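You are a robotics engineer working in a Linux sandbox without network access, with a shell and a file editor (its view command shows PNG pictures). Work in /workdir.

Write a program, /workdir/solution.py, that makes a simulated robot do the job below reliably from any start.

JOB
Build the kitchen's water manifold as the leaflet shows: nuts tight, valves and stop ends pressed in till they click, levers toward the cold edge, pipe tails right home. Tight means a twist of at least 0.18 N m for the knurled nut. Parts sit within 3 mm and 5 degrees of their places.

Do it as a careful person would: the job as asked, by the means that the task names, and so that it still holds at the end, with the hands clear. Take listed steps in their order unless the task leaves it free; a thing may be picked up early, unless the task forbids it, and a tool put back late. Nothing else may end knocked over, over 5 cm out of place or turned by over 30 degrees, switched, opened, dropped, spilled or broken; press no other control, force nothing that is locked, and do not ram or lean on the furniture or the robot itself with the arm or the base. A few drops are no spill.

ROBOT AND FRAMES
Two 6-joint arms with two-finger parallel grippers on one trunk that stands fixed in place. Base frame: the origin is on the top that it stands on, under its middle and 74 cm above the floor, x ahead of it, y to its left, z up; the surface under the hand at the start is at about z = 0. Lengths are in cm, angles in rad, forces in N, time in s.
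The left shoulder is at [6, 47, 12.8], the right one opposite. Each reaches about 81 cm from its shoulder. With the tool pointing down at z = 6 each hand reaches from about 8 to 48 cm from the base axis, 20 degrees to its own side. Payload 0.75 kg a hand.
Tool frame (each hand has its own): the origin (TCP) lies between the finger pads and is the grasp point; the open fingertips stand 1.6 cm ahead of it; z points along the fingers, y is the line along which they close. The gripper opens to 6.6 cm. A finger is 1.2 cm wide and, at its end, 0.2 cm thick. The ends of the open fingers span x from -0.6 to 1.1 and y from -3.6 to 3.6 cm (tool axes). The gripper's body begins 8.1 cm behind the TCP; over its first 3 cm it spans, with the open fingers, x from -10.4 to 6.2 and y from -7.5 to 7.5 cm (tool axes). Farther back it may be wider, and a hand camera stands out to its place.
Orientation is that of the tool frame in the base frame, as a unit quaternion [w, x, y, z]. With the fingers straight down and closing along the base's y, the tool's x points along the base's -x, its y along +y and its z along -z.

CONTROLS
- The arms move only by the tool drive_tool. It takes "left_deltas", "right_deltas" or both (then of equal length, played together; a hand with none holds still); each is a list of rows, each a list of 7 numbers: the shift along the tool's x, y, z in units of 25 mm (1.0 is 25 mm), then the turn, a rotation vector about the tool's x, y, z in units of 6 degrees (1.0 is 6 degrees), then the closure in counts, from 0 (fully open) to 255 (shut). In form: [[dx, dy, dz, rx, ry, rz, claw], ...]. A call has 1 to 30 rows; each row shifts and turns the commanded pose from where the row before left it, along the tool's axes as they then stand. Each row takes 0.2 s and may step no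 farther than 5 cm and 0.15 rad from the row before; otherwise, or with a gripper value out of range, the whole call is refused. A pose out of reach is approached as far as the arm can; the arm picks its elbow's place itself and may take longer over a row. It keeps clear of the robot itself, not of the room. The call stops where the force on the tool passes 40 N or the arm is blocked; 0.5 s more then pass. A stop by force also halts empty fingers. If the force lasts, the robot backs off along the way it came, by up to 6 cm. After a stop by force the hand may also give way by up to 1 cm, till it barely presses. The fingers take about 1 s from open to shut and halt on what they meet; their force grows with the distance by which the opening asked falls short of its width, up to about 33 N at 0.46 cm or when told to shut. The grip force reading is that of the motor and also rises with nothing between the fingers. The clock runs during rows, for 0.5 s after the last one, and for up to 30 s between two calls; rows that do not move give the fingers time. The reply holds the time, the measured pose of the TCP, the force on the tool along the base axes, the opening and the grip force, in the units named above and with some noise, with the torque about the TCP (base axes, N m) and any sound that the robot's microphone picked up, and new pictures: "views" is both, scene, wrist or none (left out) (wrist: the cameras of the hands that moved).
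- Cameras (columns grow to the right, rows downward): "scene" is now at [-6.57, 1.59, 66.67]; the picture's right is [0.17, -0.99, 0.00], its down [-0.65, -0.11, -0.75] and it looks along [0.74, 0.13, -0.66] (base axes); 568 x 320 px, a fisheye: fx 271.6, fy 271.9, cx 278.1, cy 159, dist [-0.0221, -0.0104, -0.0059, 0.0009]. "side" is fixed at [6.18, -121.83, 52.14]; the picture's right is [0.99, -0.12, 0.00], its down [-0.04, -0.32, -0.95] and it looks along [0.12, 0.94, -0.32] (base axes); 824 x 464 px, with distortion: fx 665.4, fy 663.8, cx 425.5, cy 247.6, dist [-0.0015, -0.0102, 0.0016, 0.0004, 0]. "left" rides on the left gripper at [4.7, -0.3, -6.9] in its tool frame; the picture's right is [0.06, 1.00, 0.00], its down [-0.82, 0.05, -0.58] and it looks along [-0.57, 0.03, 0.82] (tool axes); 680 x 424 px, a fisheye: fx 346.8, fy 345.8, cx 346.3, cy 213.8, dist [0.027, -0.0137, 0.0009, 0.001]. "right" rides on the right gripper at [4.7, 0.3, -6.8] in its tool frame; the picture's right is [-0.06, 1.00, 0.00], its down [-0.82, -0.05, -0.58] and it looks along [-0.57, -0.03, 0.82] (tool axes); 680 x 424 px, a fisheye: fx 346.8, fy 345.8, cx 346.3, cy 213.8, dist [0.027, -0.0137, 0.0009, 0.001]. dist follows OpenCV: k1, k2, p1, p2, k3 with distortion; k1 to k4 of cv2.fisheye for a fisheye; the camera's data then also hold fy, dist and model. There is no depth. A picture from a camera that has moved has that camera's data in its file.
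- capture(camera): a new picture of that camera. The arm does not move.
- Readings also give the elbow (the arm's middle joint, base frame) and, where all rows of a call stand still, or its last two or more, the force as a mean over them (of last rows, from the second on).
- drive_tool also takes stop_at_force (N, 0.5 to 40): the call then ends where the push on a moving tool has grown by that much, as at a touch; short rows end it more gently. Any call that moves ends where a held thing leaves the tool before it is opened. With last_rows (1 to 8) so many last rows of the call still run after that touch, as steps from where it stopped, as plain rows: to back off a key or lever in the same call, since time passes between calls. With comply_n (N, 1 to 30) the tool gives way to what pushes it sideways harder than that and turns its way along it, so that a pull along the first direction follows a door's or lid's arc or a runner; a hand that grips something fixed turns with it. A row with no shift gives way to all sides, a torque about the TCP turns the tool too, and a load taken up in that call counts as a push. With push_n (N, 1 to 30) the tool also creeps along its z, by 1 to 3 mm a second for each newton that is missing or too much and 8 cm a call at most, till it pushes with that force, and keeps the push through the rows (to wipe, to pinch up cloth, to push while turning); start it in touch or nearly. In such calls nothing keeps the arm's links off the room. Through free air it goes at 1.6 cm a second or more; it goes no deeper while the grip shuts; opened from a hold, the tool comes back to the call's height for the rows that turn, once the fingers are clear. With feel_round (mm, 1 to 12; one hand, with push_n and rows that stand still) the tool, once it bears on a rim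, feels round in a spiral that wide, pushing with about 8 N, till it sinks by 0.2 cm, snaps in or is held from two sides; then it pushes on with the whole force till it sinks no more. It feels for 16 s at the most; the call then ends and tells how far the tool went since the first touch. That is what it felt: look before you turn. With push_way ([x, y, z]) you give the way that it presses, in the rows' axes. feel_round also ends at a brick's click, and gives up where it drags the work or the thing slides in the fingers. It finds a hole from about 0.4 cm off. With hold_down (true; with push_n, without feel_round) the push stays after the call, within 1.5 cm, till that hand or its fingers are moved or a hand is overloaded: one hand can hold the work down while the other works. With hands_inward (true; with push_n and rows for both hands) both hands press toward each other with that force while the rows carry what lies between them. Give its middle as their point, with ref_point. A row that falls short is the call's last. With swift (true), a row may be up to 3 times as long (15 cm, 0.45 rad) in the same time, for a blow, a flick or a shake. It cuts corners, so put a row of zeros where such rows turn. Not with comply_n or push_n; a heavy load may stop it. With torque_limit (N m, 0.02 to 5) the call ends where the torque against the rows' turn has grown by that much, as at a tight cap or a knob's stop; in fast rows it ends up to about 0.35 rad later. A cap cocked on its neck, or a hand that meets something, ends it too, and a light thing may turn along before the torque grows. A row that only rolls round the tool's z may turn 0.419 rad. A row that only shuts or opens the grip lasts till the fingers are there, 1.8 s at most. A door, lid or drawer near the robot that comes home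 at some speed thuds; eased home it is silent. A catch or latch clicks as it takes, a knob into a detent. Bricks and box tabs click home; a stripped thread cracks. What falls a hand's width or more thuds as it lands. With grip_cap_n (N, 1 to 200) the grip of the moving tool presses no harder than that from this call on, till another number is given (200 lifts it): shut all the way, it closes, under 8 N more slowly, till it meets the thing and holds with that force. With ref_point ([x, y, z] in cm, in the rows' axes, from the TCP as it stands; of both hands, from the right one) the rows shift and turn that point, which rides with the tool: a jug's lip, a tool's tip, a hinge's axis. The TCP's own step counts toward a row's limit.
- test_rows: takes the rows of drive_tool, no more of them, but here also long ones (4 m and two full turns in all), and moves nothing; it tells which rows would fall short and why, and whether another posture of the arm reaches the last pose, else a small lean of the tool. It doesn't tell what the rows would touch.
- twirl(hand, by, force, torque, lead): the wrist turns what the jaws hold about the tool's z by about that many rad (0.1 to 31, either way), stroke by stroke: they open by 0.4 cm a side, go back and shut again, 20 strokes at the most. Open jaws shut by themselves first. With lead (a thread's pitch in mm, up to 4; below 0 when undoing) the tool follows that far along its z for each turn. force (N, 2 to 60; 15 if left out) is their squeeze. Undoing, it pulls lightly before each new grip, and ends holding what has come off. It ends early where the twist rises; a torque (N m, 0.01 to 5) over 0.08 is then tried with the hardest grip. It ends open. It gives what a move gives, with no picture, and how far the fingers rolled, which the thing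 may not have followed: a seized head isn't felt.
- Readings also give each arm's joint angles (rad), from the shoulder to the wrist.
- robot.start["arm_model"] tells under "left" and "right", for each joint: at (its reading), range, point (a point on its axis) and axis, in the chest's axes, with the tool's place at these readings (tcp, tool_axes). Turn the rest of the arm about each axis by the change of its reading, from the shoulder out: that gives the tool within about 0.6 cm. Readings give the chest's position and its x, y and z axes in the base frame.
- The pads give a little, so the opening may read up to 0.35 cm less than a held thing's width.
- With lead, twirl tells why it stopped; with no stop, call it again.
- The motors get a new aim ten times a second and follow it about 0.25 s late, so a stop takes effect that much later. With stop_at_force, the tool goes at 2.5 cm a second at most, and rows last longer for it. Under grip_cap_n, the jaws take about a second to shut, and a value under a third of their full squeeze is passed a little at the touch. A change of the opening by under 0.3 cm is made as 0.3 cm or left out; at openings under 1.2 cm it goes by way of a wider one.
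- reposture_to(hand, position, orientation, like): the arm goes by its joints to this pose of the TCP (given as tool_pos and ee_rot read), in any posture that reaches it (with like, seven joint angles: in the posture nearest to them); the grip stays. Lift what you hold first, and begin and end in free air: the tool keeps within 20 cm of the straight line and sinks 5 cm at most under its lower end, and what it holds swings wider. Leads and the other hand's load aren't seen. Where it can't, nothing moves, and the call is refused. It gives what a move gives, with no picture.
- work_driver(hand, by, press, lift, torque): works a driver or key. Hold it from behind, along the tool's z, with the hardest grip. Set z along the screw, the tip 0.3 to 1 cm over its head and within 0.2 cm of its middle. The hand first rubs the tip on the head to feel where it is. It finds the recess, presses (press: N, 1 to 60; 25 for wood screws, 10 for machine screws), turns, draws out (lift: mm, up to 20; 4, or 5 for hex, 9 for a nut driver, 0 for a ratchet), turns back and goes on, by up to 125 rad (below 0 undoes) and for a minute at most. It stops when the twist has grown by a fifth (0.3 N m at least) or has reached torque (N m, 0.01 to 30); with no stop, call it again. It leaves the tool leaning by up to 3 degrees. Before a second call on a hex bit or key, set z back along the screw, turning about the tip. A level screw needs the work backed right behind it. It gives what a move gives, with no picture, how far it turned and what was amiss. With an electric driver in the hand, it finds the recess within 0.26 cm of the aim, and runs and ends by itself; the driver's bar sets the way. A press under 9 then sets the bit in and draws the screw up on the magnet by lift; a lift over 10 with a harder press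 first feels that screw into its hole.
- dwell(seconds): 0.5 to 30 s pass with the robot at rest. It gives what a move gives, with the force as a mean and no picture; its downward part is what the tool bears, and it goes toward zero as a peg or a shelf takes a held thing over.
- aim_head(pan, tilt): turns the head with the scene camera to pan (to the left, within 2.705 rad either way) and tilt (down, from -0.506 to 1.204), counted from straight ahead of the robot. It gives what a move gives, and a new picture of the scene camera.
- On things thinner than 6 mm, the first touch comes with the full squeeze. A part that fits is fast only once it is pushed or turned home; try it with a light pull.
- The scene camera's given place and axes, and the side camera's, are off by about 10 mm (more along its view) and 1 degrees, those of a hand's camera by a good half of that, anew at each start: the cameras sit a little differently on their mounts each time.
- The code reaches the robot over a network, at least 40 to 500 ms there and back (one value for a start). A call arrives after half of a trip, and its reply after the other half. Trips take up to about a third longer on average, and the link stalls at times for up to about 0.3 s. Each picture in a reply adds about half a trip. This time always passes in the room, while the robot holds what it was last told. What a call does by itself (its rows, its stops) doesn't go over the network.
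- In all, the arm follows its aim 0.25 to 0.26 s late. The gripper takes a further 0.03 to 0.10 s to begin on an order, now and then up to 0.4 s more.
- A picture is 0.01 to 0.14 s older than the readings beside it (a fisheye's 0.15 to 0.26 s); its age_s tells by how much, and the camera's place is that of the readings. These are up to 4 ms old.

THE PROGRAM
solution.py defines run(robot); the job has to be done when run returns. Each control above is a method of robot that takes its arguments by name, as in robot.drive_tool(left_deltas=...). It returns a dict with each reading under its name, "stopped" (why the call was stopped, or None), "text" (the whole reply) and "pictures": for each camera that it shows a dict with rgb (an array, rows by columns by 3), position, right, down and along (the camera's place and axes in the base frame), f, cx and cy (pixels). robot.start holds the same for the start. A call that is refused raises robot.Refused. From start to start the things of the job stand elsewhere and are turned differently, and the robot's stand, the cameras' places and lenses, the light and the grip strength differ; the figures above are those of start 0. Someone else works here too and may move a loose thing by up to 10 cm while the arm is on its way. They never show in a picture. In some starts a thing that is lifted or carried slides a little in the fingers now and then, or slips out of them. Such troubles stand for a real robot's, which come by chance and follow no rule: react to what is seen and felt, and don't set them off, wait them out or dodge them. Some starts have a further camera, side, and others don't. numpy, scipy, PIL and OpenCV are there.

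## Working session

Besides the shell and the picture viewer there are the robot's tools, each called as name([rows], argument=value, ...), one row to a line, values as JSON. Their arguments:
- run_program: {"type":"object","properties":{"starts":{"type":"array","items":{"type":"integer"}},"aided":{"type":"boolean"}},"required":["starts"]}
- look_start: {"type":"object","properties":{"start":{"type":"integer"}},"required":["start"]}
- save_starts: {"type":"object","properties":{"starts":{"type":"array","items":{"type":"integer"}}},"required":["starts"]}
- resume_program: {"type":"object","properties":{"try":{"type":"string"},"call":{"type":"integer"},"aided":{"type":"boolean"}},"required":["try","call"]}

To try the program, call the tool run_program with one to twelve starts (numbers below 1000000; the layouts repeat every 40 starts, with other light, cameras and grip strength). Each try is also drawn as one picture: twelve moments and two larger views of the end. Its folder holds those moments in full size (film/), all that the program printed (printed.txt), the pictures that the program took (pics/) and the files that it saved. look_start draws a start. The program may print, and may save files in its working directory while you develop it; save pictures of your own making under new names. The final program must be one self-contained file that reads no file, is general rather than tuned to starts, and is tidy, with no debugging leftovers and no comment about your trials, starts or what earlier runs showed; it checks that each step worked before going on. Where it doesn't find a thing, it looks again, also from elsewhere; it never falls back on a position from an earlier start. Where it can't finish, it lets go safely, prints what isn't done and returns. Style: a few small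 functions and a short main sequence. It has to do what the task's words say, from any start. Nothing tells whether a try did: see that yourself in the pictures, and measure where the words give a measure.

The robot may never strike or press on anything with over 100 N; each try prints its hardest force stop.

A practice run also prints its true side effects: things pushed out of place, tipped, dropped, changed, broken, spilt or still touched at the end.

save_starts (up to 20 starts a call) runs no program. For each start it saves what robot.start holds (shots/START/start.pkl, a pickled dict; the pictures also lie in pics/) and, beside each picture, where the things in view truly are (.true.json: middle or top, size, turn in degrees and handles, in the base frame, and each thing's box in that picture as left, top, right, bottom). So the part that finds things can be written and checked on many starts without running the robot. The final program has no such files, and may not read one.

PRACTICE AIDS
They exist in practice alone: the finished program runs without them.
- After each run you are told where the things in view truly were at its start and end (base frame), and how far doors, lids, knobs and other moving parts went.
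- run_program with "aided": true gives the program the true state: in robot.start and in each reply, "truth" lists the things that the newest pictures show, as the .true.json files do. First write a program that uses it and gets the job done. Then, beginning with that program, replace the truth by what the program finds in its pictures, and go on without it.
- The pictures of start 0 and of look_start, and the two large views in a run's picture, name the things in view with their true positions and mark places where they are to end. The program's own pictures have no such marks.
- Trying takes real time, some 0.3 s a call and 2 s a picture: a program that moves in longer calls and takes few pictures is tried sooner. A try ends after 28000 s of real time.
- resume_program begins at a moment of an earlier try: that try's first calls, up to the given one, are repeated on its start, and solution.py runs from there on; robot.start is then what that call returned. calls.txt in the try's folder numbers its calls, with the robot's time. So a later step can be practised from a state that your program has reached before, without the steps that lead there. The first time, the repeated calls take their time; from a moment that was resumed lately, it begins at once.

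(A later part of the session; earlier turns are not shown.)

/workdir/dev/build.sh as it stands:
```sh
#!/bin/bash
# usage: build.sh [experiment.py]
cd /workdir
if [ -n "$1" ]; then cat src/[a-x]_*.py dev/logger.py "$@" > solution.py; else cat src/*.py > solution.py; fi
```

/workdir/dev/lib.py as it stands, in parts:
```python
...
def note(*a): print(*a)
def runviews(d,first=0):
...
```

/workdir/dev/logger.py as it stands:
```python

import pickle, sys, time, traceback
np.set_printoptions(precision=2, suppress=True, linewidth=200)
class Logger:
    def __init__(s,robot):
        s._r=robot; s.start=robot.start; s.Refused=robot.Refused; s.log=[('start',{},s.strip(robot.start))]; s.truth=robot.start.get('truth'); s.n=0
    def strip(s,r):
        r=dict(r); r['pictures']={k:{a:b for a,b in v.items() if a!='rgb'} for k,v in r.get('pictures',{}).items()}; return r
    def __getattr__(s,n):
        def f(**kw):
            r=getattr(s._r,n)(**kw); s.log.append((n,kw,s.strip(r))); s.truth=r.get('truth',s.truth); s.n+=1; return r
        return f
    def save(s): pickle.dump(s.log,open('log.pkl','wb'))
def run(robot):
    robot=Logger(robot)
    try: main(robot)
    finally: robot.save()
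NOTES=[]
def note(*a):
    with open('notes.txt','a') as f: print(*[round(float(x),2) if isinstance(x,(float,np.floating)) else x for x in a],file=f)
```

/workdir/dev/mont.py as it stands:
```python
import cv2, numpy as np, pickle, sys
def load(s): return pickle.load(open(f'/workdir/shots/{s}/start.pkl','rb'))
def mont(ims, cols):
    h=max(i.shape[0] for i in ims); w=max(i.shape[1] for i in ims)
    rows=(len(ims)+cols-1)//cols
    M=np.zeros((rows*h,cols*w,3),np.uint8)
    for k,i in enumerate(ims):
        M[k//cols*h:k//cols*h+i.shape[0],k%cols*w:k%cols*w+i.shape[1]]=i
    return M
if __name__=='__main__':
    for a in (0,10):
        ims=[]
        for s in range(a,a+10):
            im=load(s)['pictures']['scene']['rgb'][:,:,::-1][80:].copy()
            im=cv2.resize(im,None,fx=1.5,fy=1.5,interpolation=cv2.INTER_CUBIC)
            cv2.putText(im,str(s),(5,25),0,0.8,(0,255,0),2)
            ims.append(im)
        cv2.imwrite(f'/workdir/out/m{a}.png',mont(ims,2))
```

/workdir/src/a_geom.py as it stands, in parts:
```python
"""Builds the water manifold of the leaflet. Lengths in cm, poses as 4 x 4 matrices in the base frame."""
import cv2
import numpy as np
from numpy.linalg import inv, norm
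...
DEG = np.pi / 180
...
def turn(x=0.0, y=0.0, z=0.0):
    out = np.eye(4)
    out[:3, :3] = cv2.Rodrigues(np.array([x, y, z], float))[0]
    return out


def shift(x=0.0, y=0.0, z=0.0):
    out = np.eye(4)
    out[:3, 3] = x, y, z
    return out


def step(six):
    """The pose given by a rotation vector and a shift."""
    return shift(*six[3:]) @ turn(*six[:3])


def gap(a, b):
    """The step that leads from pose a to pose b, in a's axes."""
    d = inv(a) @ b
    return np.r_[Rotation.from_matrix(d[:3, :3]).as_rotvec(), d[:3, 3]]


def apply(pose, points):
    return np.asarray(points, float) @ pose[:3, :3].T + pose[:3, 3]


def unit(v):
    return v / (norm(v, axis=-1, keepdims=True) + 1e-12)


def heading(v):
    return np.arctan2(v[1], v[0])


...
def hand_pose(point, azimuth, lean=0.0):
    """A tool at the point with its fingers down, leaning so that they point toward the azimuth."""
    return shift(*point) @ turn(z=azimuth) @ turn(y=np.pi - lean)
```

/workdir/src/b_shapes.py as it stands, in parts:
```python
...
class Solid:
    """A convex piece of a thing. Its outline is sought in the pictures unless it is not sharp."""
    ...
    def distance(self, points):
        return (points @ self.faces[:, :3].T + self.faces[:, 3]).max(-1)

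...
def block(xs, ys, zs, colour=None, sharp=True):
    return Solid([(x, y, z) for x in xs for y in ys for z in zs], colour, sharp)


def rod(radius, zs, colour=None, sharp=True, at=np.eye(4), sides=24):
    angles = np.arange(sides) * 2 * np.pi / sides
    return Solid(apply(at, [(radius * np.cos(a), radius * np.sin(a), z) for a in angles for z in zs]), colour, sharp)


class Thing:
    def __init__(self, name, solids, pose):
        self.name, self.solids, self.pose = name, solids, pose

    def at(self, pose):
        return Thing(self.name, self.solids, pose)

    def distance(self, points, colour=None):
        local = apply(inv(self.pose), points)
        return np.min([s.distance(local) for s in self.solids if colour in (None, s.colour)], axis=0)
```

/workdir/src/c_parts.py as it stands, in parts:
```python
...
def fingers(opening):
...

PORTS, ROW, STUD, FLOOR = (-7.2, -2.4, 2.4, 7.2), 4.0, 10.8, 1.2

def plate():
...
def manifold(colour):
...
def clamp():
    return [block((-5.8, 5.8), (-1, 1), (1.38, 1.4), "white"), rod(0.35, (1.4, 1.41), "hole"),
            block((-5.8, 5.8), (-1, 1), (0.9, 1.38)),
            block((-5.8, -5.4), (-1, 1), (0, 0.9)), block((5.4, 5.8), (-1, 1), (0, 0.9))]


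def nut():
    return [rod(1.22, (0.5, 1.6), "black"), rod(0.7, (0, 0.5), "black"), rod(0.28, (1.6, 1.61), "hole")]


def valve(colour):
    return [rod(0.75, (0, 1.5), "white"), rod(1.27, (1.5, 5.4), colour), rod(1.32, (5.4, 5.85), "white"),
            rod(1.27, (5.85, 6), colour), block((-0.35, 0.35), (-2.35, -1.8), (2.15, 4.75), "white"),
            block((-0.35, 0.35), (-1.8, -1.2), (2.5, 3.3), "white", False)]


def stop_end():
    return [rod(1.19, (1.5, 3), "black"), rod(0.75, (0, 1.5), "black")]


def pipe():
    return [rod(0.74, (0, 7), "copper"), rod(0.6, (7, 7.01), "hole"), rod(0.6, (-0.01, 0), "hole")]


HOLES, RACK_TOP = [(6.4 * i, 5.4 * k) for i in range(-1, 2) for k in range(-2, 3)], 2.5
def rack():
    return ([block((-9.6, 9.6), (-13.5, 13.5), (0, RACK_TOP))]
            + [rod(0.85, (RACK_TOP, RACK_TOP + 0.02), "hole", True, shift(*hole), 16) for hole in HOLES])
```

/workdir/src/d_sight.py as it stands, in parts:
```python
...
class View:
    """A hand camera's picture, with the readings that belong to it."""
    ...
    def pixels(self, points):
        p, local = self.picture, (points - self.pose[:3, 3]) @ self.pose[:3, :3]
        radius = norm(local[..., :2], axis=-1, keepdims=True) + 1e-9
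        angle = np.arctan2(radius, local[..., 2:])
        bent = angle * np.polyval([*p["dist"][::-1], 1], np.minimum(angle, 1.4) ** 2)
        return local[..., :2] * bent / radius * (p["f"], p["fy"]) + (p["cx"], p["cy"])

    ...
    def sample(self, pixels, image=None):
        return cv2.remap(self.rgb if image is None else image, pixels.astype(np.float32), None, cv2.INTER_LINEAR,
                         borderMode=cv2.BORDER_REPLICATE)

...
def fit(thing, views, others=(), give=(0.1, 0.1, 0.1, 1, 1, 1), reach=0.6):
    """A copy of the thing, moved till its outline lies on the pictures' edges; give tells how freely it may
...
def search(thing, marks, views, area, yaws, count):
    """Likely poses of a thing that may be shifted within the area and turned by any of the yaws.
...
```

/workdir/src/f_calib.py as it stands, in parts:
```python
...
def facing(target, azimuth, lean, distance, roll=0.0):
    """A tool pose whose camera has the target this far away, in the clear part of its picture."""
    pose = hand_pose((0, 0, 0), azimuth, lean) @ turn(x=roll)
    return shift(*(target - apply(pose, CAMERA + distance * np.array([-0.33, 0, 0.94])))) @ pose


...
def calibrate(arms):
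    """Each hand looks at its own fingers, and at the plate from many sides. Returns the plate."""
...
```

```bash
cd /workdir; cat > src/e_arm.py <<'E'
# ---------------------------------------------------------------- arms

UPPER, FORE, HAND, CRANK = np.hypot(5.95, 30), 30.0, 19.975, np.arctan2(5.95, 30)
JOINT_LOW = np.array([-2.9, -1.2, 0.45, -1.7, 0.3, -2.98])
JOINT_HIGH = np.array([2.9, 1.18, 2.8, 1.7, 2.14, 2.98])
DRAG = np.array([0.2, 1.0, 0.45, 0.15, 0.2, 0.2]) * DEG
HOOK = np.array([0.9, 1.0, 1.2, 1.1, 1.1, 1.1]) * DEG
ROW_UNITS = np.array([6 * DEG] * 3 + [2.5] * 3)
FULL_OPENING, CAMERA = 6.6, np.array([4.7, 0, -6.8])


class Arm:
    """One arm. Its readings are corrected by joint offsets and a camera mount that calibrate() finds,
    and its commands lead each joint by the friction that the joint drags."""

    def __init__(self, robot, side):
        self.robot, self.side, self.sign = robot, side, 1 if side == "left" else -1
        self.shoulder = np.array([6.0, 47.0 * self.sign, 12.8])
        self.offsets, self.mount, self.trim = np.zeros(6), np.eye(4), np.zeros(6)
        self.claw, self.held, self.hold = 0, None, None
        self.take(robot.start)
        self.restart()

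    def take(self, reply):
        w, x, y, z = reply[self.side + "_ee_rot"]
        self.reading = shift(*reply[self.side + "_tool_pos"]) @ turn(*Rotation.from_quat([x, y, z, w]).as_rotvec())
        self.joints = np.delete(reply[self.side + "_joint angles"], 2)
        self.opening = reply[self.side + "_opening"]
        self.force = np.array(reply[self.side + "_force"])
        self.reply = reply
        if self.held:
            self.held.pose = self.pose @ inv(self.hold)

    def restart(self):
        self.command, self.aim, self.lead = self.reading, self.joints, np.zeros(6)

    def forward(self, q):
        s = -self.sign
        return (shift(*self.shoulder) @ turn(z=s * q[0]) @ turn(y=q[1]) @ shift(5.95, 0, 30) @ turn(y=q[2])
                @ shift(z=FORE) @ turn(z=s * q[3]) @ turn(y=q[4]) @ turn(z=s * q[5]) @ shift(z=HAND))

    def inverse(self, pose):
        s = -self.sign
        wrist = pose[:3, 3] - HAND * pose[:3, 2] - self.shoulder
        bend = np.arccos(np.clip((wrist @ wrist - UPPER ** 2 - FORE ** 2) / (2 * UPPER * FORE), -1, 1))
        rise = np.arctan2(norm(wrist[:2]), wrist[2]) - np.arctan2(FORE * np.sin(bend), UPPER + FORE * np.cos(bend))
        r = (turn(z=heading(wrist)) @ turn(y=rise + bend))[:3, :3].T @ pose[:3, :3]
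        return np.array([s * heading(wrist), rise - CRANK, bend + CRANK, s * heading(r[:, 2]),
                         np.arccos(np.clip(r[2, 2], -1, 1)), s * np.arctan2(r[2, 1], -r[2, 0])])

    def joints_for(self, pose):
        return self.inverse(pose) - self.offsets

    def pose_at(self, q):
        return self.forward(q + self.offsets)

    def room(self, pose):
        """How far (rad) the joints stay inside their working range at this pose; below 0 it is out of reach."""
        q = self.joints_for(pose)
        return min((q - JOINT_LOW).min(), (JOINT_HIGH - q).min())

    def within_reach(self, pose):
        """The pose, drawn toward the shoulder if the arm is too short for it."""
        inward = unit((self.shoulder - pose[:3, 3]) * (1, 1, 0))
        while self.inverse(pose)[2] < JOINT_LOW[2] + 0.05 and inward @ (self.shoulder - pose[:3, 3]) > 20:
            pose = shift(*inward / 2) @ pose
        return pose

    def correction(self, q):
        return self.pose_at(q) @ inv(self.forward(q))

    @property
    def pose(self):
        return self.correction(self.joints) @ self.reading

    def path(self, goals, pace=3.0):
        """Joint angles, a row each, along straight lines through the goals where the joints allow it."""
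        rows = [self.aim]
        for goal in goals:
            a, b, start = rows[-1], self.joints_for(goal), self.pose_at(rows[-1])
            count = int(np.ceil(max(norm(goal[:3, 3] - start[:3, 3]) / pace, abs(b - a).sum() / 0.25,
                                    norm(gap(start, goal)[:3]) / 0.1, abs(b - a)[5] / 0.1, 1)))
            shares = np.linspace(0, 1, count + 1)[1:]
            swung = [a + share * (b - a) for share in shares]
            straight = [self.pose_at(q) for q in swung]
            for share, pose in zip(shares, straight):
                pose[:3, 3] = start[:3, 3] + share * (goal[:3, 3] - start[:3, 3])
            rows += [self.joints_for(pose) for pose in straight] if min(map(self.room, straight)) > -0.1 else swung
        return rows[1:]

    def follow(self, path, rest=0, views="none", **options):
        """Plays the path; returns why the arm stopped short, or None."""
        rows = []
        for q in [*path, *[path[-1]] * rest]:
            self.lead, self.aim = np.clip(self.lead + (q - self.aim) / (0.15 * DEG), -1, 1), q
            six = gap(self.command, self.forward(q + DRAG * self.lead + self.trim))
            count = int(np.ceil(max(norm(six[:3]) / 0.14, norm(six[3:]) / 4.8, 1)))
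            first = self.command
            for share in np.linspace(0, 1, count + 1)[1:]:
                row = gap(self.command, first @ step(share * six)) / ROW_UNITS
                rows.append([*map(float, row[3:]), *map(float, row[:3]), self.claw])
                self.command = first @ step(share * six)
        while rows:
            now, rows = rows[:30], rows[30:]
            self.take(self.robot.drive_tool(**{self.side + "_deltas": now}, views="none" if rows else views, **options))
            if self.reply["stopped"]:
                self.restart()
                return self.reply["stopped"]
        return None

    def move(self, *goals, pace=3.0, **options):
        return self.follow(self.path(goals, pace), **options)

    def settle(self, goal, back, tolerance, point=(0, 0, 0)):
        """Brings a point of the tool exactly to its place, all joints coming to it as if from the way back."""
        q = self.joints_for(goal)
        away = self.joints_for(shift(*back) @ goal) - q
        hook = HOOK * np.where(abs(away) > 0.2 * DEG, np.sign(away), np.where(self.aim > q, 1, -1))
        for _ in range(4):
            if self.follow(self.path([self.pose_at(q + hook)], 1.5) + [q + share * hook for share in np.linspace(1, 0, 8)]):
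                return False
            miss = apply(self.pose, point) - apply(goal, point)
            self.trim = self.trim + q - self.joints
            note("  settle", miss, (q - self.joints) / DEG, self.lead, self.trim / DEG)
            if norm(np.cross(miss, unit(back))) < tolerance and norm(miss) < 2 * tolerance + 0.1:
                break
        return True

    def grip(self, opening, **options):
        self.claw = int(round(255 * np.clip(1 - opening / FULL_OPENING, 0, 1)))
        row = [0, 0, 0, 0, 0, 0, self.claw]
        self.take(self.robot.drive_tool(**{self.side + "_deltas": [row, row]}, views="none", **options))

    def park(self):
        self.move(hand_pose((34, 52 * self.sign, 27), 0))


E
python3 - <<'E'
s=open('/workdir/src/b_shapes.py').read()
s+='''def skin(solids, spacing):
    """Points all over the solids, about this far apart."""
    points = [solid.corners for solid in solids]
    for corners in points[:]:
        pairs = corners[ConvexHull(corners).simplices[:, [[0, 1], [1, 2], [2, 0]]].reshape(-1, 2)]
        points += [np.linspace(a, b, 2 + int(norm(b - a) / spacing)) for a, b in pairs]
    points = np.vstack(points)
    return points[np.unique(np.round(points / spacing), axis=0, return_index=True)[1]]


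def clearance(points, things):
    """The least distance, up to 2 cm, from the points to the bench and the things."""
    least = min(2.0, points[:, 2].min())
    for thing in things:
        local = apply(inv(thing.pose), points)
        local = local[((local > thing.low - least) & (local < thing.high + least)).all(1)] if least > 0 else local[:0]
        for solid in thing.solids if len(local) else ():
            near = local[norm(local - solid.middle, axis=1) < solid.radius + least]
            least = min(least, solid.distance(near).min(initial=least))
    return least


'''
s=s.replace('''        self.name, self.solids, self.pose = name, solids, pose
''','''        self.name, self.solids, self.pose = name, solids, pose
        corners = np.vstack([solid.corners for solid in solids])
        self.low, self.high = corners.min(0), corners.max(0)
''')
open('/workdir/src/b_shapes.py','w').write(s)
s=open('/workdir/src/c_parts.py').read()
s=s.replace('''PORTS, ROW''','''HAND_BODY = [block((-3.5, 3.5), (-7.5, 7.5), (-11, -8.1)), block((3, 6.2), (-2, 2), (-11, -5.5)),
             block((-10.4, -3.5), (-3, 3), (-14, -10.3)), rod(4.5, (-24, -11), sides=8)]


@cache
def hand_points(opening):
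    return np.vstack([skin(fingers(opening), 0.7), skin(HAND_BODY, 2.0)])


PORTS, ROW''')
open('/workdir/src/c_parts.py','w').write(s)
s=open('/workdir/src/a_geom.py').read().replace("import cv2\n","from functools import cache\n\nimport cv2\n"); open('/workdir/src/a_geom.py','w').write(s)
E
cat > src/g_kinds.py <<'E'
# ---------------------------------------------------------------- kinds of parts

def turns(every, span=360):
    return np.arange(0, span, every) * DEG


def lying(radius, length, roll=0):
    return shift(z=radius) @ turn(y=np.pi / 2) @ turn(z=roll) @ shift(z=-length / 2)


class Kind:
    """A part's shape and number; the ways it may rest, each a pose, marks and yaws for search(); the turns that
    leave it looking the same; and the pinches that hold it, each a point, a width and azimuths of the hand."""

    def __init__(self, name, solids, count, rests, symmetry, pinches):
        self.name, self.solids, self.count, self.rests, self.pinches = name, solids, count, rests, pinches
        self.symmetry = [turn(z=angle) for angle in symmetry]
        self.points = skin(solids, 0.8)


def manifold_kind(name, colour):
    return Kind(name, manifold(colour), 1, [(shift(z=1), [(colour, 5.1), ("brass", 2.5)], turns(3))], [0],
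                [((0, 0, 1.9), 2.6, turns(180))])


def valve_kind(colour):
    rests = [(shift(z=1.2), [(colour, 6.3), ("white", 5.7)], turns(10))]
    rests += [(lying(1.3, 6, roll), [(colour, 1.3), ("white", 1.3)], turns(10)) for roll in turns(180)]
    return Kind(colour + " valve", valve(colour), 3, rests, [0], [((0, 0, 5.0), 2.6, turns(15))])


KINDS = {kind.name: kind for kind in (
    manifold_kind("hot manifold", "red"), manifold_kind("cold manifold", "blue"), valve_kind("red"), valve_kind("blue"),
    Kind("clamp", clamp(), 2, [(shift(z=0.4), [("white", 1.79)], turns(5, 180))], turns(180), [((0, 0, 1.9), 2.0, turns(180))]),
    Kind("nut", nut(), 2, [(shift(z=0.4), [("black", 1.5)], [0])], turns(15), [((0, 0, 1.9), 2.4, turns(15))]),
    Kind("stop end", stop_end(), 2, [(shift(z=1.2), [("black", 3.6)], [0])], turns(15), [((0, 0, 3.2), 2.4, turns(15))]),
    Kind("pipe", pipe(), 6, [(shift(z=0.8), [("copper", 5)], [0])], turns(15), [((0, 0, 5.8), 1.5, turns(15))]))}


E
cat > src/h_bench.py <<'E'
# ---------------------------------------------------------------- the bench and what is on it

AREA = ((10, 56), (-58, 64))
LOOKOUTS = {"left": [(32, 54, -90), (32, 40, -90), (32, 27, -80), (40, 38, 0), (29, 34, -20), (24, 12, -55)],
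            "right": [(27, -48, 85), (27, -35, 90), (27, -22, 80), (29, -40, 10), (25, -24, 35), (24, -6, 60)]}
ROBOT_FEET = [rod(6.5, (0, 70), sides=12)] + [rod(radius, (0, top), at=shift(6, y), sides=12)
                                               for y in (47, -47) for radius, top in ((10.3, 2), (7, 8), (5, 40))]
BEHIND_RACK = [block((11, 32), (-17, 13), (0, 7)), block((14, 30), (-15, 11), (7, 11)),
               Solid([(x, y, z) for y in (16, 51) for x, z in ((17.5, 0), (31, 20), (40, 0))])]


def middle(thing):
    return apply(thing.pose, (thing.low + thing.high) / 2)


def upright(thing):
    return thing.pose[2, 2] > 0.9


def best_views(views, point, count=3):
    def worth(view):
        return view.sample(view.pixels(point[None, None]), view.clear)[0, 0] * unit(point - view.pose[:3, 3])[2] ** 6
    return sorted(views, key=worth, reverse=True)[:count]


class Bench:
    """What is known of the things on the bench."""

    def __init__(self, arms, plate):
        self.arms, self.plate = arms, plate
        self.fixtures = [Thing("robot", ROBOT_FEET, np.eye(4))]
        self.rack, self.loose, self.fitted = None, [], []

    def things(self, *but):
        return [thing for thing in [self.plate, self.rack, *self.fitted, *self.loose] if thing and thing not in but]

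    def obstacles(self, *but):
        return self.things(*but) + self.fixtures

    def candidates(self, kind, views, area):
        for rest, marks, yaws in kind.rests:
            for _, pose in search(Thing(kind.name, kind.solids, rest), marks, views, area, yaws, kind.count + 5):
                guess = Thing(kind.name, kind.solids, pose)
                give = (0.04, 0.04, 0.2, 1, 1, 0.4) if upright(guess) else (0.1, 0.1, 0.3, 1, 1, 1)
                yield fit(guess, best_views(views, middle(guess)), self.things(*self.loose), give, 0.7)

    def find_rack(self, views):
        def worth(found):
            holes = apply(found[1], np.insert(HOLES, 2, 1, 1))
            return found[0] + 0.1 * sum(norm(holes - part.pose[:3, 3], axis=1).min() < 1 for part in self.loose)

        shape = Thing("rack", rack(), np.eye(4))
        found = search(shape, [("hole", RACK_TOP + 0.01)], views, ((14, 44), (-45, -10)), np.arange(-14, 15, 2) * DEG, 6)
        if found and not self.rack:
            self.fixtures.append(Thing("tray and leaflet", BEHIND_RACK, max(found, key=worth)[1]))
        self.rack = shape.at(max(found, key=worth)[1]) if found else self.rack

    def recognise(self, views):
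        """Takes the best-supported candidates that do not overlap as the loose parts."""
        found = [thing for kind in KINDS.values() if self.missing(kind, self.fitted) for thing in self.candidates(kind, views, AREA)]
        self.loose = []
        for thing in sorted(found, key=lambda thing: -thing.support):
            kind, core = KINDS[thing.name], np.linspace(thing.low, thing.high, 7)[2:5]
            if thing.support > 0.5 and self.missing(kind, self.fitted + self.loose):
                if clearance(apply(thing.pose, core), self.fitted + self.loose + self.fixtures) > 0:
                    self.loose.append(thing)
        self.find_rack(views)

    @staticmethod
    def missing(kind, things):
        return kind.count - sum(thing.name == kind.name for thing in things)

    def survey(self):
        views = []
        for arm in self.arms:
            for x, y, azimuth in LOOKOUTS[arm.side]:
                arm.move(arm.within_reach(facing(np.array([x, y, 0]), azimuth * DEG, 0.1, 34)), rest=2, views="wrist")
                views.append(View(arm))
            arm.park()
        self.recognise(views)


E
cat > dev/t5.py <<'E'
from lib import *
import time
print(len(hand_points(3.0)),{k:len(v.points) for k,v in KINDS.items()})
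for run in sys.argv[1:]:
    V,cal,log=runviews(run,28); t=time.time()
    B=Bench([V[0].arm,V[-1].arm],Thing('plate',plate(),cal['plate'])); B.recognise(V)
    print(run,'%.0fs'%(time.time()-t),len(B.loose),'rack',B.rack.pose[:2,3],' '.join('%s %.2f(%.0f,%.0f,%.1f)'%(f.name[:6],f.support,*f.pose[:3,3]) for f in sorted(B.loose,key=lambda f:f.name)))
    pickle.dump((B.plate.pose,B.rack.pose,[(f.name,f.pose) for f in B.loose]),open(f'../out/world_{run}.pkl','wb'))
E
cd dev; python3 t5.py 011_start8 011_start33 011_start29 011_start5
```

```text
459 {'hot manifold': 454, 'cold manifold': 454, 'red valve': 94, 'blue valve': 94, 'clamp': 80, 'nut': 35, 'stop end': 43, 'pipe': 82}
011_start8 23s 20 rack [ 26.25 -22.5 ] blue v 0.83(16,-39,1.4) blue v 0.79(26,-12,1.2) blue v 0.78(26,-17,1.1) clamp 0.98(32,45,0.7) clamp 0.96(41,55,-0.3) cold m 0.73(20,39,1.1) hot ma 0.81(26,39,1.1) nut 0.89(39,43,0.6) nut 0.85(38,25,-0.0) pipe 0.72(33,-11,0.7) pipe 0.70(33,-22,0.6) pipe 0.70(33,-28,0.7) pipe 0.69(33,-17,0.7) pipe 0.62(26,-33,0.6) pipe 0.62(26,-28,0.6) red va 0.89(20,-22,1.1) red va 0.86(20,-17,1.1) red va 0.81(15,-6,1.2) stop e 0.90(20,-28,0.9) stop e 0.81(26,-22,0.9)
011_start33 21s 19 rack [ 32.   -22.25] blue v 0.75(27,-41,1.1) blue v 0.72(32,-17,1.1) blue v 0.68(32,-12,1.1) clamp 0.97(37,31,0.3) clamp 0.97(43,45,0.6) cold m 0.76(22,39,1.1) hot ma 0.81(30,45,1.0) nut 0.93(42,36,0.7) nut 0.92(42,30,0.7) pipe 0.74(38,-11,0.7) pipe 0.69(38,-22,0.6) pipe 0.68(38,-28,0.7) pipe 0.68(38,-17,0.7) pipe 0.66(32,-33,0.5) pipe 0.63(32,-28,0.7) red va 0.83(25,-12,1.1) red va 0.80(26,-17,1.2) red va 0.70(26,-22,0.9) stop e 0.81(26,-28,1.0)
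011_start29 20s 18 rack [ 32.   -32.25] blue v 0.75(32,-27,1.1) blue v 0.70(32,-21,1.1) blue v 0.64(30,-49,1.2) clamp 0.97(39,42,0.2) cold m 0.78(24,41,1.0) hot ma 0.81(33,30,1.1) nut 0.93(40,33,0.7) nut 0.85(45,22,0.7) pipe 0.70(38,-22,0.7) pipe 0.70(38,-27,0.7) pipe 0.64(32,-38,0.7) pipe 0.63(32,-43,0.9) pipe 0.60(38,-38,0.7) pipe 0.55(38,-32,0.6) red va 0.86(26,-27,1.0) red va 0.85(26,-21,1.1) red va 0.83(26,-32,1.0) stop e 0.88(26,-38,1.0)
011_start5 20s 20 rack [ 32.  -27.5] blue v 0.67(30,-44,1.1) blue v 0.65(32,-16,0.9) blue v 0.63(32,-22,1.1) clamp 0.97(40,41,0.8) clamp 0.97(45,41,0.8) cold m 0.80(25,39,1.1) hot ma 0.85(32,36,1.2) nut 0.93(41,30,0.9) nut 0.91(42,21,0.9) pipe 0.68(38,-17,0.7) pipe 0.68(39,-33,0.4) pipe 0.66(38,-22,0.6) pipe 0.61(32,-38,0.8) pipe 0.59(32,-33,0.7) pipe 0.53(38,-27,0.7) red va 0.80(26,-27,1.0) red va 0.80(26,-17,1.0) red va 0.77(26,-22,1.0) stop e 0.77(32,-28,1.1) stop e 0.76(26,-33,1.0)
```

```bash
cd /workdir; python3 - <<'E'
s=open('src/h_bench.py').read()
a=s.index("    def candidates"); b=s.index("    def find_rack")
s=s[:a]+'''    def candidates(self, kind, views, area):
        for rest, marks, yaws in kind.rests:
            shape = Thing(kind.name, kind.solids, rest)
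            guesses = [shape.at(pose) for _, pose in search(shape, marks, views, area, yaws, 60)]
            for guess in [guess for guess in guesses if self.is_free(guess, self.fitted)][:kind.count + 5]:
                give = (0.04, 0.04, 0.2, 1, 1, 0.4) if upright(guess) else (0.1, 0.1, 0.3, 1, 1, 1)
                yield fit(guess, best_views(views, middle(guess)), self.things(*self.loose), give, 0.7)

    def is_free(self, thing, others):
        core = apply(thing.pose, np.linspace(thing.low, thing.high, 7)[2:5])
        return clearance(np.maximum(core, (-99, -99, 0.1)), others + self.fixtures) > 0

'''+s[b:]
s=s.replace('''        if found and not self.rack:
            self.fixtures.append(Thing("tray and leaflet", BEHIND_RACK, max(found, key=worth)[1]))
''','')
s=s.replace('''        found = [thing for kind in KINDS''','''        self.rack or self.find_rack(views)
        found = [thing for kind in KINDS''').replace('''            kind, core = KINDS[thing.name], np.linspace(thing.low, thing.high, 7)[2:5]
            if thing.support > 0.5 and self.missing(kind, self.fitted + self.loose):
                if clearance(apply(thing.pose, core), self.fitted + self.loose + self.fixtures) > 0:
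                    self.loose.append(thing)
        self.find_rack(views)
''','''            known = self.fitted + self.loose
            if thing.support > 0.5 and self.missing(KINDS[thing.name], known) and self.is_free(thing, known):
                self.loose.append(thing)
        self.find_rack(views)
        if len(self.fixtures) == 1:
            self.fixtures.append(Thing("tray and leaflet", BEHIND_RACK, self.rack.pose))
''')
open('src/h_bench.py','w').write(s)
E
cat > src/i_plan.py <<'E'
# ---------------------------------------------------------------- planning

PAD = shift(x=-0.25)
UP = np.array([0.0, 0.0, 1.0])


def holds(kind, lean):
    """The ways to pinch a part with this lean: the tool's pose in the part's frame, and the width there."""
    return [(hand_pose(point, azimuth, lean) @ PAD, width) for point, width, azimuths in kind.pinches for azimuth in azimuths]


def strain(bench, arm, tool, width, part):
    """How awkward it is for the hand to come to, or to leave, a part at this pose; infinite if it cannot."""
    room = min(arm.room(pose) for pose in (tool, tool @ shift(z=-3), shift(z=3.5) @ tool))
    if room < 0:
        return np.inf
    points = hand_points(round(width + 0.8, 1))
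    free = min(clearance(apply(tool @ shift(z=-back), points), bench.obstacles(part) + extra)
               for back, extra in ((0, []), (2, [])))
    own = clearance(apply(tool, points) + (0, 0, 9), [part.at(shift(z=9) @ part.pose)]) if False else 1
    if free < 0.1 or own < 0.1:
        return np.inf
    return 2 * max(0, 0.3 - room) + max(0, 1 - free) + 0.05 * abs(arm.joints_for(tool)[5])


def direct(bench, part, target):
    """The easiest way for one hand to bring the part to the target: cost, arm, hold, width, the part's end pose."""
    kind, best = KINDS[part.name], (np.inf,)
    for lean in np.array([0, 8, 16, 24, 32, 40]) * DEG:
        for arm in bench.arms:
            known = {}
            for hold, width in holds(kind, lean):
                cost = 3 * lean + strain(bench, arm, part.pose @ hold, width, part)
                if part.name.endswith("valve"):
                    cost += 0.3 * (1 + hold[1, 0]) + 9 * (abs(hold[1, 1]) > 0.75)
                for symmetry in kind.symmetry if cost < best[0] else ():
                    tool = target @ symmetry @ hold
                    key = (tool.round(2) + 0).tobytes()
                    if key not in known:
                        known[key] = strain(bench, arm, tool, width, part)
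                    if cost + known[key] < best[0]:
                        best = (cost + known[key], arm, hold, width, symmetry)
    return best


E
cat > src/j_moves.py <<'E'
# ---------------------------------------------------------------- moves

def lifted(arm, pose, height):
    return arm.within_reach(shift(z=max(0, height - pose[2, 3])) @ pose)


def travel(bench, arm, goal, **options):
    """Goes to the goal by the lowest way that keeps the hand, and what it holds, clear of everything."""
    points = hand_points(round(arm.opening, 1))
    if arm.held:
        points = np.vstack([points, apply(inv(arm.hold), KINDS[arm.held.name].points)])
    start, obstacles, best = arm.pose_at(arm.aim), bench.obstacles(arm.held), (-np.inf, None)
    ends = [(pose[:3, 3], clearance(apply(pose, points), obstacles)) for pose in (start, goal)]
    for height, hub in [(0, None)] + [(h, hub) for hub in (None, (30, 18 * arm.sign)) for h in (10, 13, 16, 20, 24, 28)]:
        stops = [lifted(arm, start, height), lifted(arm, goal, height), goal]
        if hub:
            turned = [shift(*hub, height) @ hand_pose((0, 0, 0), heading(-pose[:3, 0])) for pose in (start, goal)]
            stops[1:1] = turned
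        path = arm.path(stops, 2.5)
        poses = [arm.pose_at(q) for q in path]
        spare = min(clearance(apply(pose, points), obstacles) - min([1.5] + [free - 0.3 + 0.2 * norm(pose[:3, 3] - end) for end, free in ends])
                    for pose in poses)
        if min(map(arm.room, poses)) < -0.1:
            spare -= 5
        best = max(best, (spare, path), key=lambda pair: pair[0])
        if spare >= 0:
            break
    note("  travel", height, hub, best[0], len(best[1]))
    return arm.follow(best[1], **options)


def look(bench, arm, goal):
    travel(bench, arm, arm.within_reach(goal), rest=2, views="wrist")
    view = View(arm)
    if arm.held:
        seen = fit(arm.held, [view], bench.things(arm.held), (0.05, 0.05, 0.05, 0.3, 0.3, 0.3), 0.5)
        note("  held", seen.support, seen.seen, gap(arm.held.pose, seen.pose) / ([DEG] * 3 + [1] * 3))
        arm.held.pose, arm.hold = seen.pose, inv(seen.pose) @ arm.pose
    return view


def refit(bench, thing, view, give=(0.02, 0.02, 0.05, 0.5, 0.5, 0.2)):
    seen = fit(thing, [view], bench.things(thing), give, 0.7)
    note("  refit", thing.name, seen.support, seen.seen, gap(thing.pose, seen.pose) / ([DEG] * 3 + [1] * 3))
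    thing.pose = seen.pose
    return seen.support


def pick(bench, arm, part, hold, width):
    arm.grip(FULL_OPENING)
    refit(bench, part, look(bench, arm, part.pose @ hold @ shift(z=-7)))
    tool = part.pose @ hold
    arm.grip(width + 1.4)
    arm.settle(tool @ shift(z=-3), -2 * tool[:3, 2], 0.15)
    arm.move(tool, pace=0.6)
    note("  at", gap(tool, arm.pose) / ([DEG] * 3 + [1] * 3), arm.force)
    arm.grip(0)
    arm.held, arm.hold = part, inv(part.pose) @ arm.pose
    note("  gripped", arm.opening, gap(tool, arm.pose) / ([DEG] * 3 + [1] * 3), arm.force)
    arm.move(shift(z=3.5) @ tool, pace=0.7)
    note("  lifted", arm.opening, gap(shift(z=3.5) @ tool, arm.pose) / ([DEG] * 3 + [1] * 3), arm.force)


def release(bench, arm, width):
    arm.held = None
    arm.grip(width + 0.9)
    arm.move(arm.within_reach(arm.pose @ shift(z=-4)), pace=1.0)


E
cat >> dev/logger.py <<'E'
def checkpoint(B):
    r=B.arms[0].robot; T=lambda t:(t.name,t.pose)
    pickle.dump(dict(arms=[{k:getattr(a,k) for k in ('offsets','mount','trim','claw','command','aim','lead')} for a in B.arms],plate=B.plate.pose,rack=B.rack.pose,behind=B.fixtures[1].pose,loose=[T(t) for t in B.loose],fitted=[T(t) for t in B.fitted]),open('ck%d.pkl'%(r.n+getattr(r,'n0',0)),'wb'))
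    note('checkpoint',r.n+r.n0)
Logger.n0=0
def restore(robot,f):
    d=pickle.load(open('/workdir/runs/'+f,'rb')); arms=[Arm(robot,'left'),Arm(robot,'right')]; robot.n0=int(f.split('ck')[-1][:-4])
    for a,s in zip(arms,d['arms']): a.__dict__.update(s)
    B=Bench(arms,Thing('plate',plate(),d['plate'])); B.rack=Thing('rack',rack(),d['rack']); B.fixtures.append(Thing('behind',BEHIND_RACK,d['behind']))
    B.loose,B.fitted=[[Thing(n,KINDS[n].solids,p) for n,p in d[k]] for k in ('loose','fitted')]
    pickle.dump({a.side:(a.offsets,a.mount) for a in arms}|{'plate':B.plate.pose},open('cal.pkl','wb'))
    return B
def begin(robot):
    arms=[Arm(robot,'left'),Arm(robot,'right')]; B=Bench(arms,calibrate(arms)); B.survey(); checkpoint(B)
    pickle.dump({a.side:(a.offsets,a.mount) for a in arms}|{'plate':B.plate.pose},open('cal.pkl','wb'))
    return B
U=np.array([DEG]*3+[1]*3)
E
cat > dev/e9.py <<'E'
def descend(arm,target,hs):
    for h in hs:
        s=arm.move(shift(z=h)@target@arm.hold,pace=.3); note('  down',h,gap(target,arm.held.pose)/U,arm.force,s and s[:40],[k for k in ('click','thud','crack') if k in arm.reply['text']])
        if s: break
def main(robot):
    B=begin(robot)
    for name,y in (('hot manifold',4),('cold manifold',-4)):
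        part=[t for t in B.loose if t.name==name][0]; local=shift(0,y,1.2)
        c,arm,hold,width,sym=direct(B,part,B.plate.pose@local); note(name,c,arm.side,hold[:3,0])
        pick(B,arm,part,hold,width)
        v=look(B,arm,shift(z=6)@B.plate.pose@local@arm.hold); refit(B,B.plate,v)
        T=B.plate.pose@local
        arm.settle(shift(z=2.2)@T@arm.hold,2*UP,.1); descend(arm,T,(1.2,.4,0,-.3))
        release(B,arm,width); B.loose.remove(part); B.fitted.append(part)
        v=look(B,arm,facing(T[:3,3]+(0,0,3),heading(-arm.pose[:3,0]),0,22)); refit(B,B.plate,v); refit(B,part,v,(.03,.03,.05,.5,.5,.5)); note('result',gap(B.plate.pose@local,part.pose)/U)
        checkpoint(B)
E
dev/build.sh dev/e9.py; cd dev; python3 t5.py 011_start33 | cut -c1-900
```

```text
459 {'hot manifold': 454, 'cold manifold': 454, 'red valve': 94, 'blue valve': 94, 'clamp': 80, 'nut': 35, 'stop end': 43, 'pipe': 82}
011_start33 24s 19 rack [ 32.   -22.25] blue v 0.75(27,-41,1.1) blue v 0.73(32,-17,1.1) blue v 0.70(32,-12,1.1) clamp 0.97(37,31,0.3) clamp 0.97(43,45,0.6) cold m 0.76(22,39,1.1) hot ma 0.81(30,45,1.0) nut 0.93(42,36,0.7) nut 0.92(42,30,0.7) pipe 0.93(38,-11,0.7) pipe 0.88(38,-22,0.6) pipe 0.86(38,-17,0.7) pipe 0.84(38,-28,0.7) pipe 0.79(32,-33,0.5) pipe 0.76(32,-28,0.7) red va 0.88(25,-12,1.1) red va 0.85(26,-17,1.2) red va 0.77(18,16,0.1) stop e 0.82(26,-28,1.0)
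```

run_program(starts=[6], aided=true)

```text
start 6: the program ran to its end; ended at 303 s after 77 calls; force stops 0; side effects: none; picture: runs/012_start6/film.png
truly, at the start (base frame, cm): manifold wall plate middle [28.6, 7.0, 2.7], turned 7.0 degrees; hot manifold middle [32.5, 35.1, 3.4], turned -90.0 degrees; cold manifold middle [25.7, 35.1, 3.4], turned -90.0 degrees; pipe tail middle [31.5, -32.9, 4.3], turned 180.0 degrees; pipe tail middle [31.5, -38.3, 4.3], turned 180.0 degrees; pipe tail middle [37.9, -16.7, 4.3], turned 180.0 degrees; pipe tail middle [37.9, -22.1, 4.3], turned 180.0 degrees; pipe tail middle [37.9, -27.5, 4.3], turned 180.0 degrees; pipe tail middle [37.9, -32.9, 4.3], turned 180.0 degrees; bridge clamp middle [39.5, 41.1, 1.5], turned -90.0 degrees; bridge clamp middle [47.2, 49.4, 0.7], turned 113.0 degrees; red stem valve middle [24.5, -16.7, 4.2], turned -90.0 degrees; red stem valve middle [24.5, -22.1, 4.2], turned -90.0 degrees; red stem valve middle [24.5, -27.5, 4.2], turned -90.0 degrees; stop end middle [25.1, -32.9, 2.7], turned 180.0 degrees; blue stem valve middle [21.9, -45.4, 1.1], turned -94.0 degrees
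truly, at the end (base frame, cm): manifold wall plate middle [28.6, 7.0, 2.7], turned 7.0 degrees; hot manifold middle [26.5, 10.7, 3.6], turned 7.0 degrees; cold manifold middle [27.5, 2.9, 3.6], turned 7.0 degrees; pipe tail middle [31.5, -32.9, 4.3], turned 180.0 degrees; pipe tail middle [31.5, -38.3, 4.3], turned 180.0 degrees; pipe tail middle [37.9, -16.7, 4.3], turned 180.0 degrees; pipe tail middle [37.9, -22.1, 4.3], turned 180.0 degrees; pipe tail middle [37.9, -27.5, 4.3], turned 180.0 degrees; pipe tail middle [37.9, -32.9, 4.3], turned 180.0 degrees; bridge clamp middle [39.5, 41.1, 1.5], turned -90.0 degrees; bridge clamp middle [47.2, 49.4, 0.7], turned 113.0 degrees; red stem valve middle [24.5, -16.7, 4.2], turned -90.0 degrees; red stem valve middle [24.5, -22.1, 4.2], turned -90.0 degrees; red stem valve middle [24.5, -27.5, 4.2], turned -90.0 degrees; stop end middle [25.1, -32.9, 2.7], turned 180.0 degrees; blue stem valve middle [21.9, -45.4, 1.1], turned -94.0 degrees
```

```bash
cd /workdir; grep -v ^cal runs/012*/notes.txt
```

```text
checkpoint 42
hot manifold 0.43 left [-1.  0. -0.]
  travel 0 None 0.5 18
  refit hot manifold 0.93 228 [ 0.47  0.55 -0.08 -0.06  0.05  0.12]
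  settle [-0.21 -0.12 -0.22] [ 0.02 -0.01 -0.52 -0.66  0.44  0.43] [ 1.  1.  1. -1. -1.  1.] [ 0.02 -0.01 -0.52 -0.66  0.44  0.43]
  settle [-0.03  0.01 -0.08] [ 0.02 -0.01 -0.12  0.09  0.21 -0.2 ] [ 1.  1.  1. -1. -1.  1.] [ 0.04 -0.01 -0.64 -0.57  0.65  0.23]
  at [ 0.02 -0.28  0.29 -0.04 -0.07 -0.12] [ 1.5 -2.   4.5]
  gripped 2.57 [ 0.01 -0.27  0.27 -0.07 -0.08  0.04] [0.4 0.1 7.4]
  lifted 2.57 [ 0.38 -0.09  0.2   0.04 -0.23  0.06] [ -1.5   0.1 -12.4]
  travel 10 None 0.5 26
  held 0.78 248 [ 0.3  -0.54 -0.64  0.08 -0.08 -0.1 ]
  refit plate 0.97 148 [ 0.56 -0.49  0.17 -0.05 -0.14  0.01]
  settle [-0.06  0.19 -0.27] [-0.21 -0.28 -0.22  0.6  -0.07 -0.54] [ 1.  1.  1. -1. -1.  1.] [-0.17 -0.29 -0.85  0.03  0.59 -0.32]
  settle [ 0.07 -0.04  0.11] [ 0.08  0.01  0.07 -0.09 -0.07  0.09] [ 1.  1.  1. -1. -1.  1.] [-0.08 -0.28 -0.78 -0.06  0.52 -0.23]
  down 1.2 [-0.05 -0.07  0.19  0.    0.03  1.31] [ 1.1 -2.2 -0.9] None []
  down 0.4 [ 0.19 -0.01 -0.09 -0.03  0.08  0.43] [ 1.1 -2.3 -1.5] None []
  down 0 [ 0.19 -0.25 -0.18 -0.   -0.    0.2 ] [ 2.1 -1.5  0.6] None []
  down -0.3 [ 0.19 -0.25 -0.18 -0.01 -0.01  0.17] [ 0.6 -0.3 12.4] None []
  travel 0 None 0.3 7
  refit plate 0.88 250 [ 0.7   0.11 -0.21 -0.1   0.07  0.01]
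  refit hot manifold 0.84 188 [-0.63 -0.65  0.02  0.14  0.08 -0.31]
result [-1.15 -1.01  0.05  0.22  0.01 -0.19]
checkpoint 60
cold manifold 0.43 left [-1.  0. -0.]
  travel 0 None 0.5 24
  refit cold manifold 0.79 218 [ 0.89  0.72  0.08 -0.1   0.15  0.17]
  settle [ 0.06 -0.14  0.34] [ 0.23  0.65  0.13 -0.56 -0.14  0.63] [ 1.  1.  1. -1. -1.  1.] [ 0.14  0.38 -0.65 -0.62  0.39  0.4 ]
  at [-0.01 -0.06  0.13 -0.12  0.04 -0.02] [ 2.2 -1.4  4.5]
  gripped 2.57 [-0.01 -0.04  0.13 -0.13 -0.01  0.07] [ 1.9 -0.8 11.3]
  lifted 2.57 [ 0.25 -0.23  0.02  0.   -0.13  0.01] [ -1.   -0.2 -11.8]
  travel 10 None 0.5 25
  held 0.64 261 [-0.42 -0.16 -0.05  0.12 -0.04 -0.12]
  refit plate 0.93 63 [-1.24 -0.03  0.19  0.05  0.02  0.01]
  settle [-0.02  0.18 -0.63] [-0.2  -0.58 -0.21  0.82  0.08 -0.51] [-1.  1.  1.  1. -1.  1.] [-0.06 -0.21 -0.87  0.2   0.46 -0.1 ]
  settle [ 0.03 -0.02 -0.  ] [ 0.08 -0.18  0.3  -0.21 -0.32 -0.16] [-1.  1.  1.  1. -1.  1.] [ 0.02 -0.39 -0.56 -0.01  0.14 -0.26]
  down 1.2 [0.09 0.19 0.42 0.01 0.09 1.23] [ 0.8 -3.4 -0.5] None []
  down 0.4 [-0.27 -0.04  0.14  0.06 -0.02  0.49] [ 2.2 -4.6  0.7] None []
  down 0 [-0.38 -0.05  0.18  0.05 -0.03  0.26] [ 1.7 -3.1  1.7] None []
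  down -0.3 [-0.37  0.07  0.29  0.04 -0.02  0.15] [-0.3  1.1  8.8] None []
  travel 0 None 0.3 7
  refit plate 0.97 174 [-0.23 -0.18 -0.01 -0.04  0.04  0.05]
  refit cold manifold 0.72 192 [-0.24  0.51 -0.27  0.03  0.02  0.1 ]
result [-0.39  0.76  0.03  0.12 -0.04  0.19]
checkpoint 77
```

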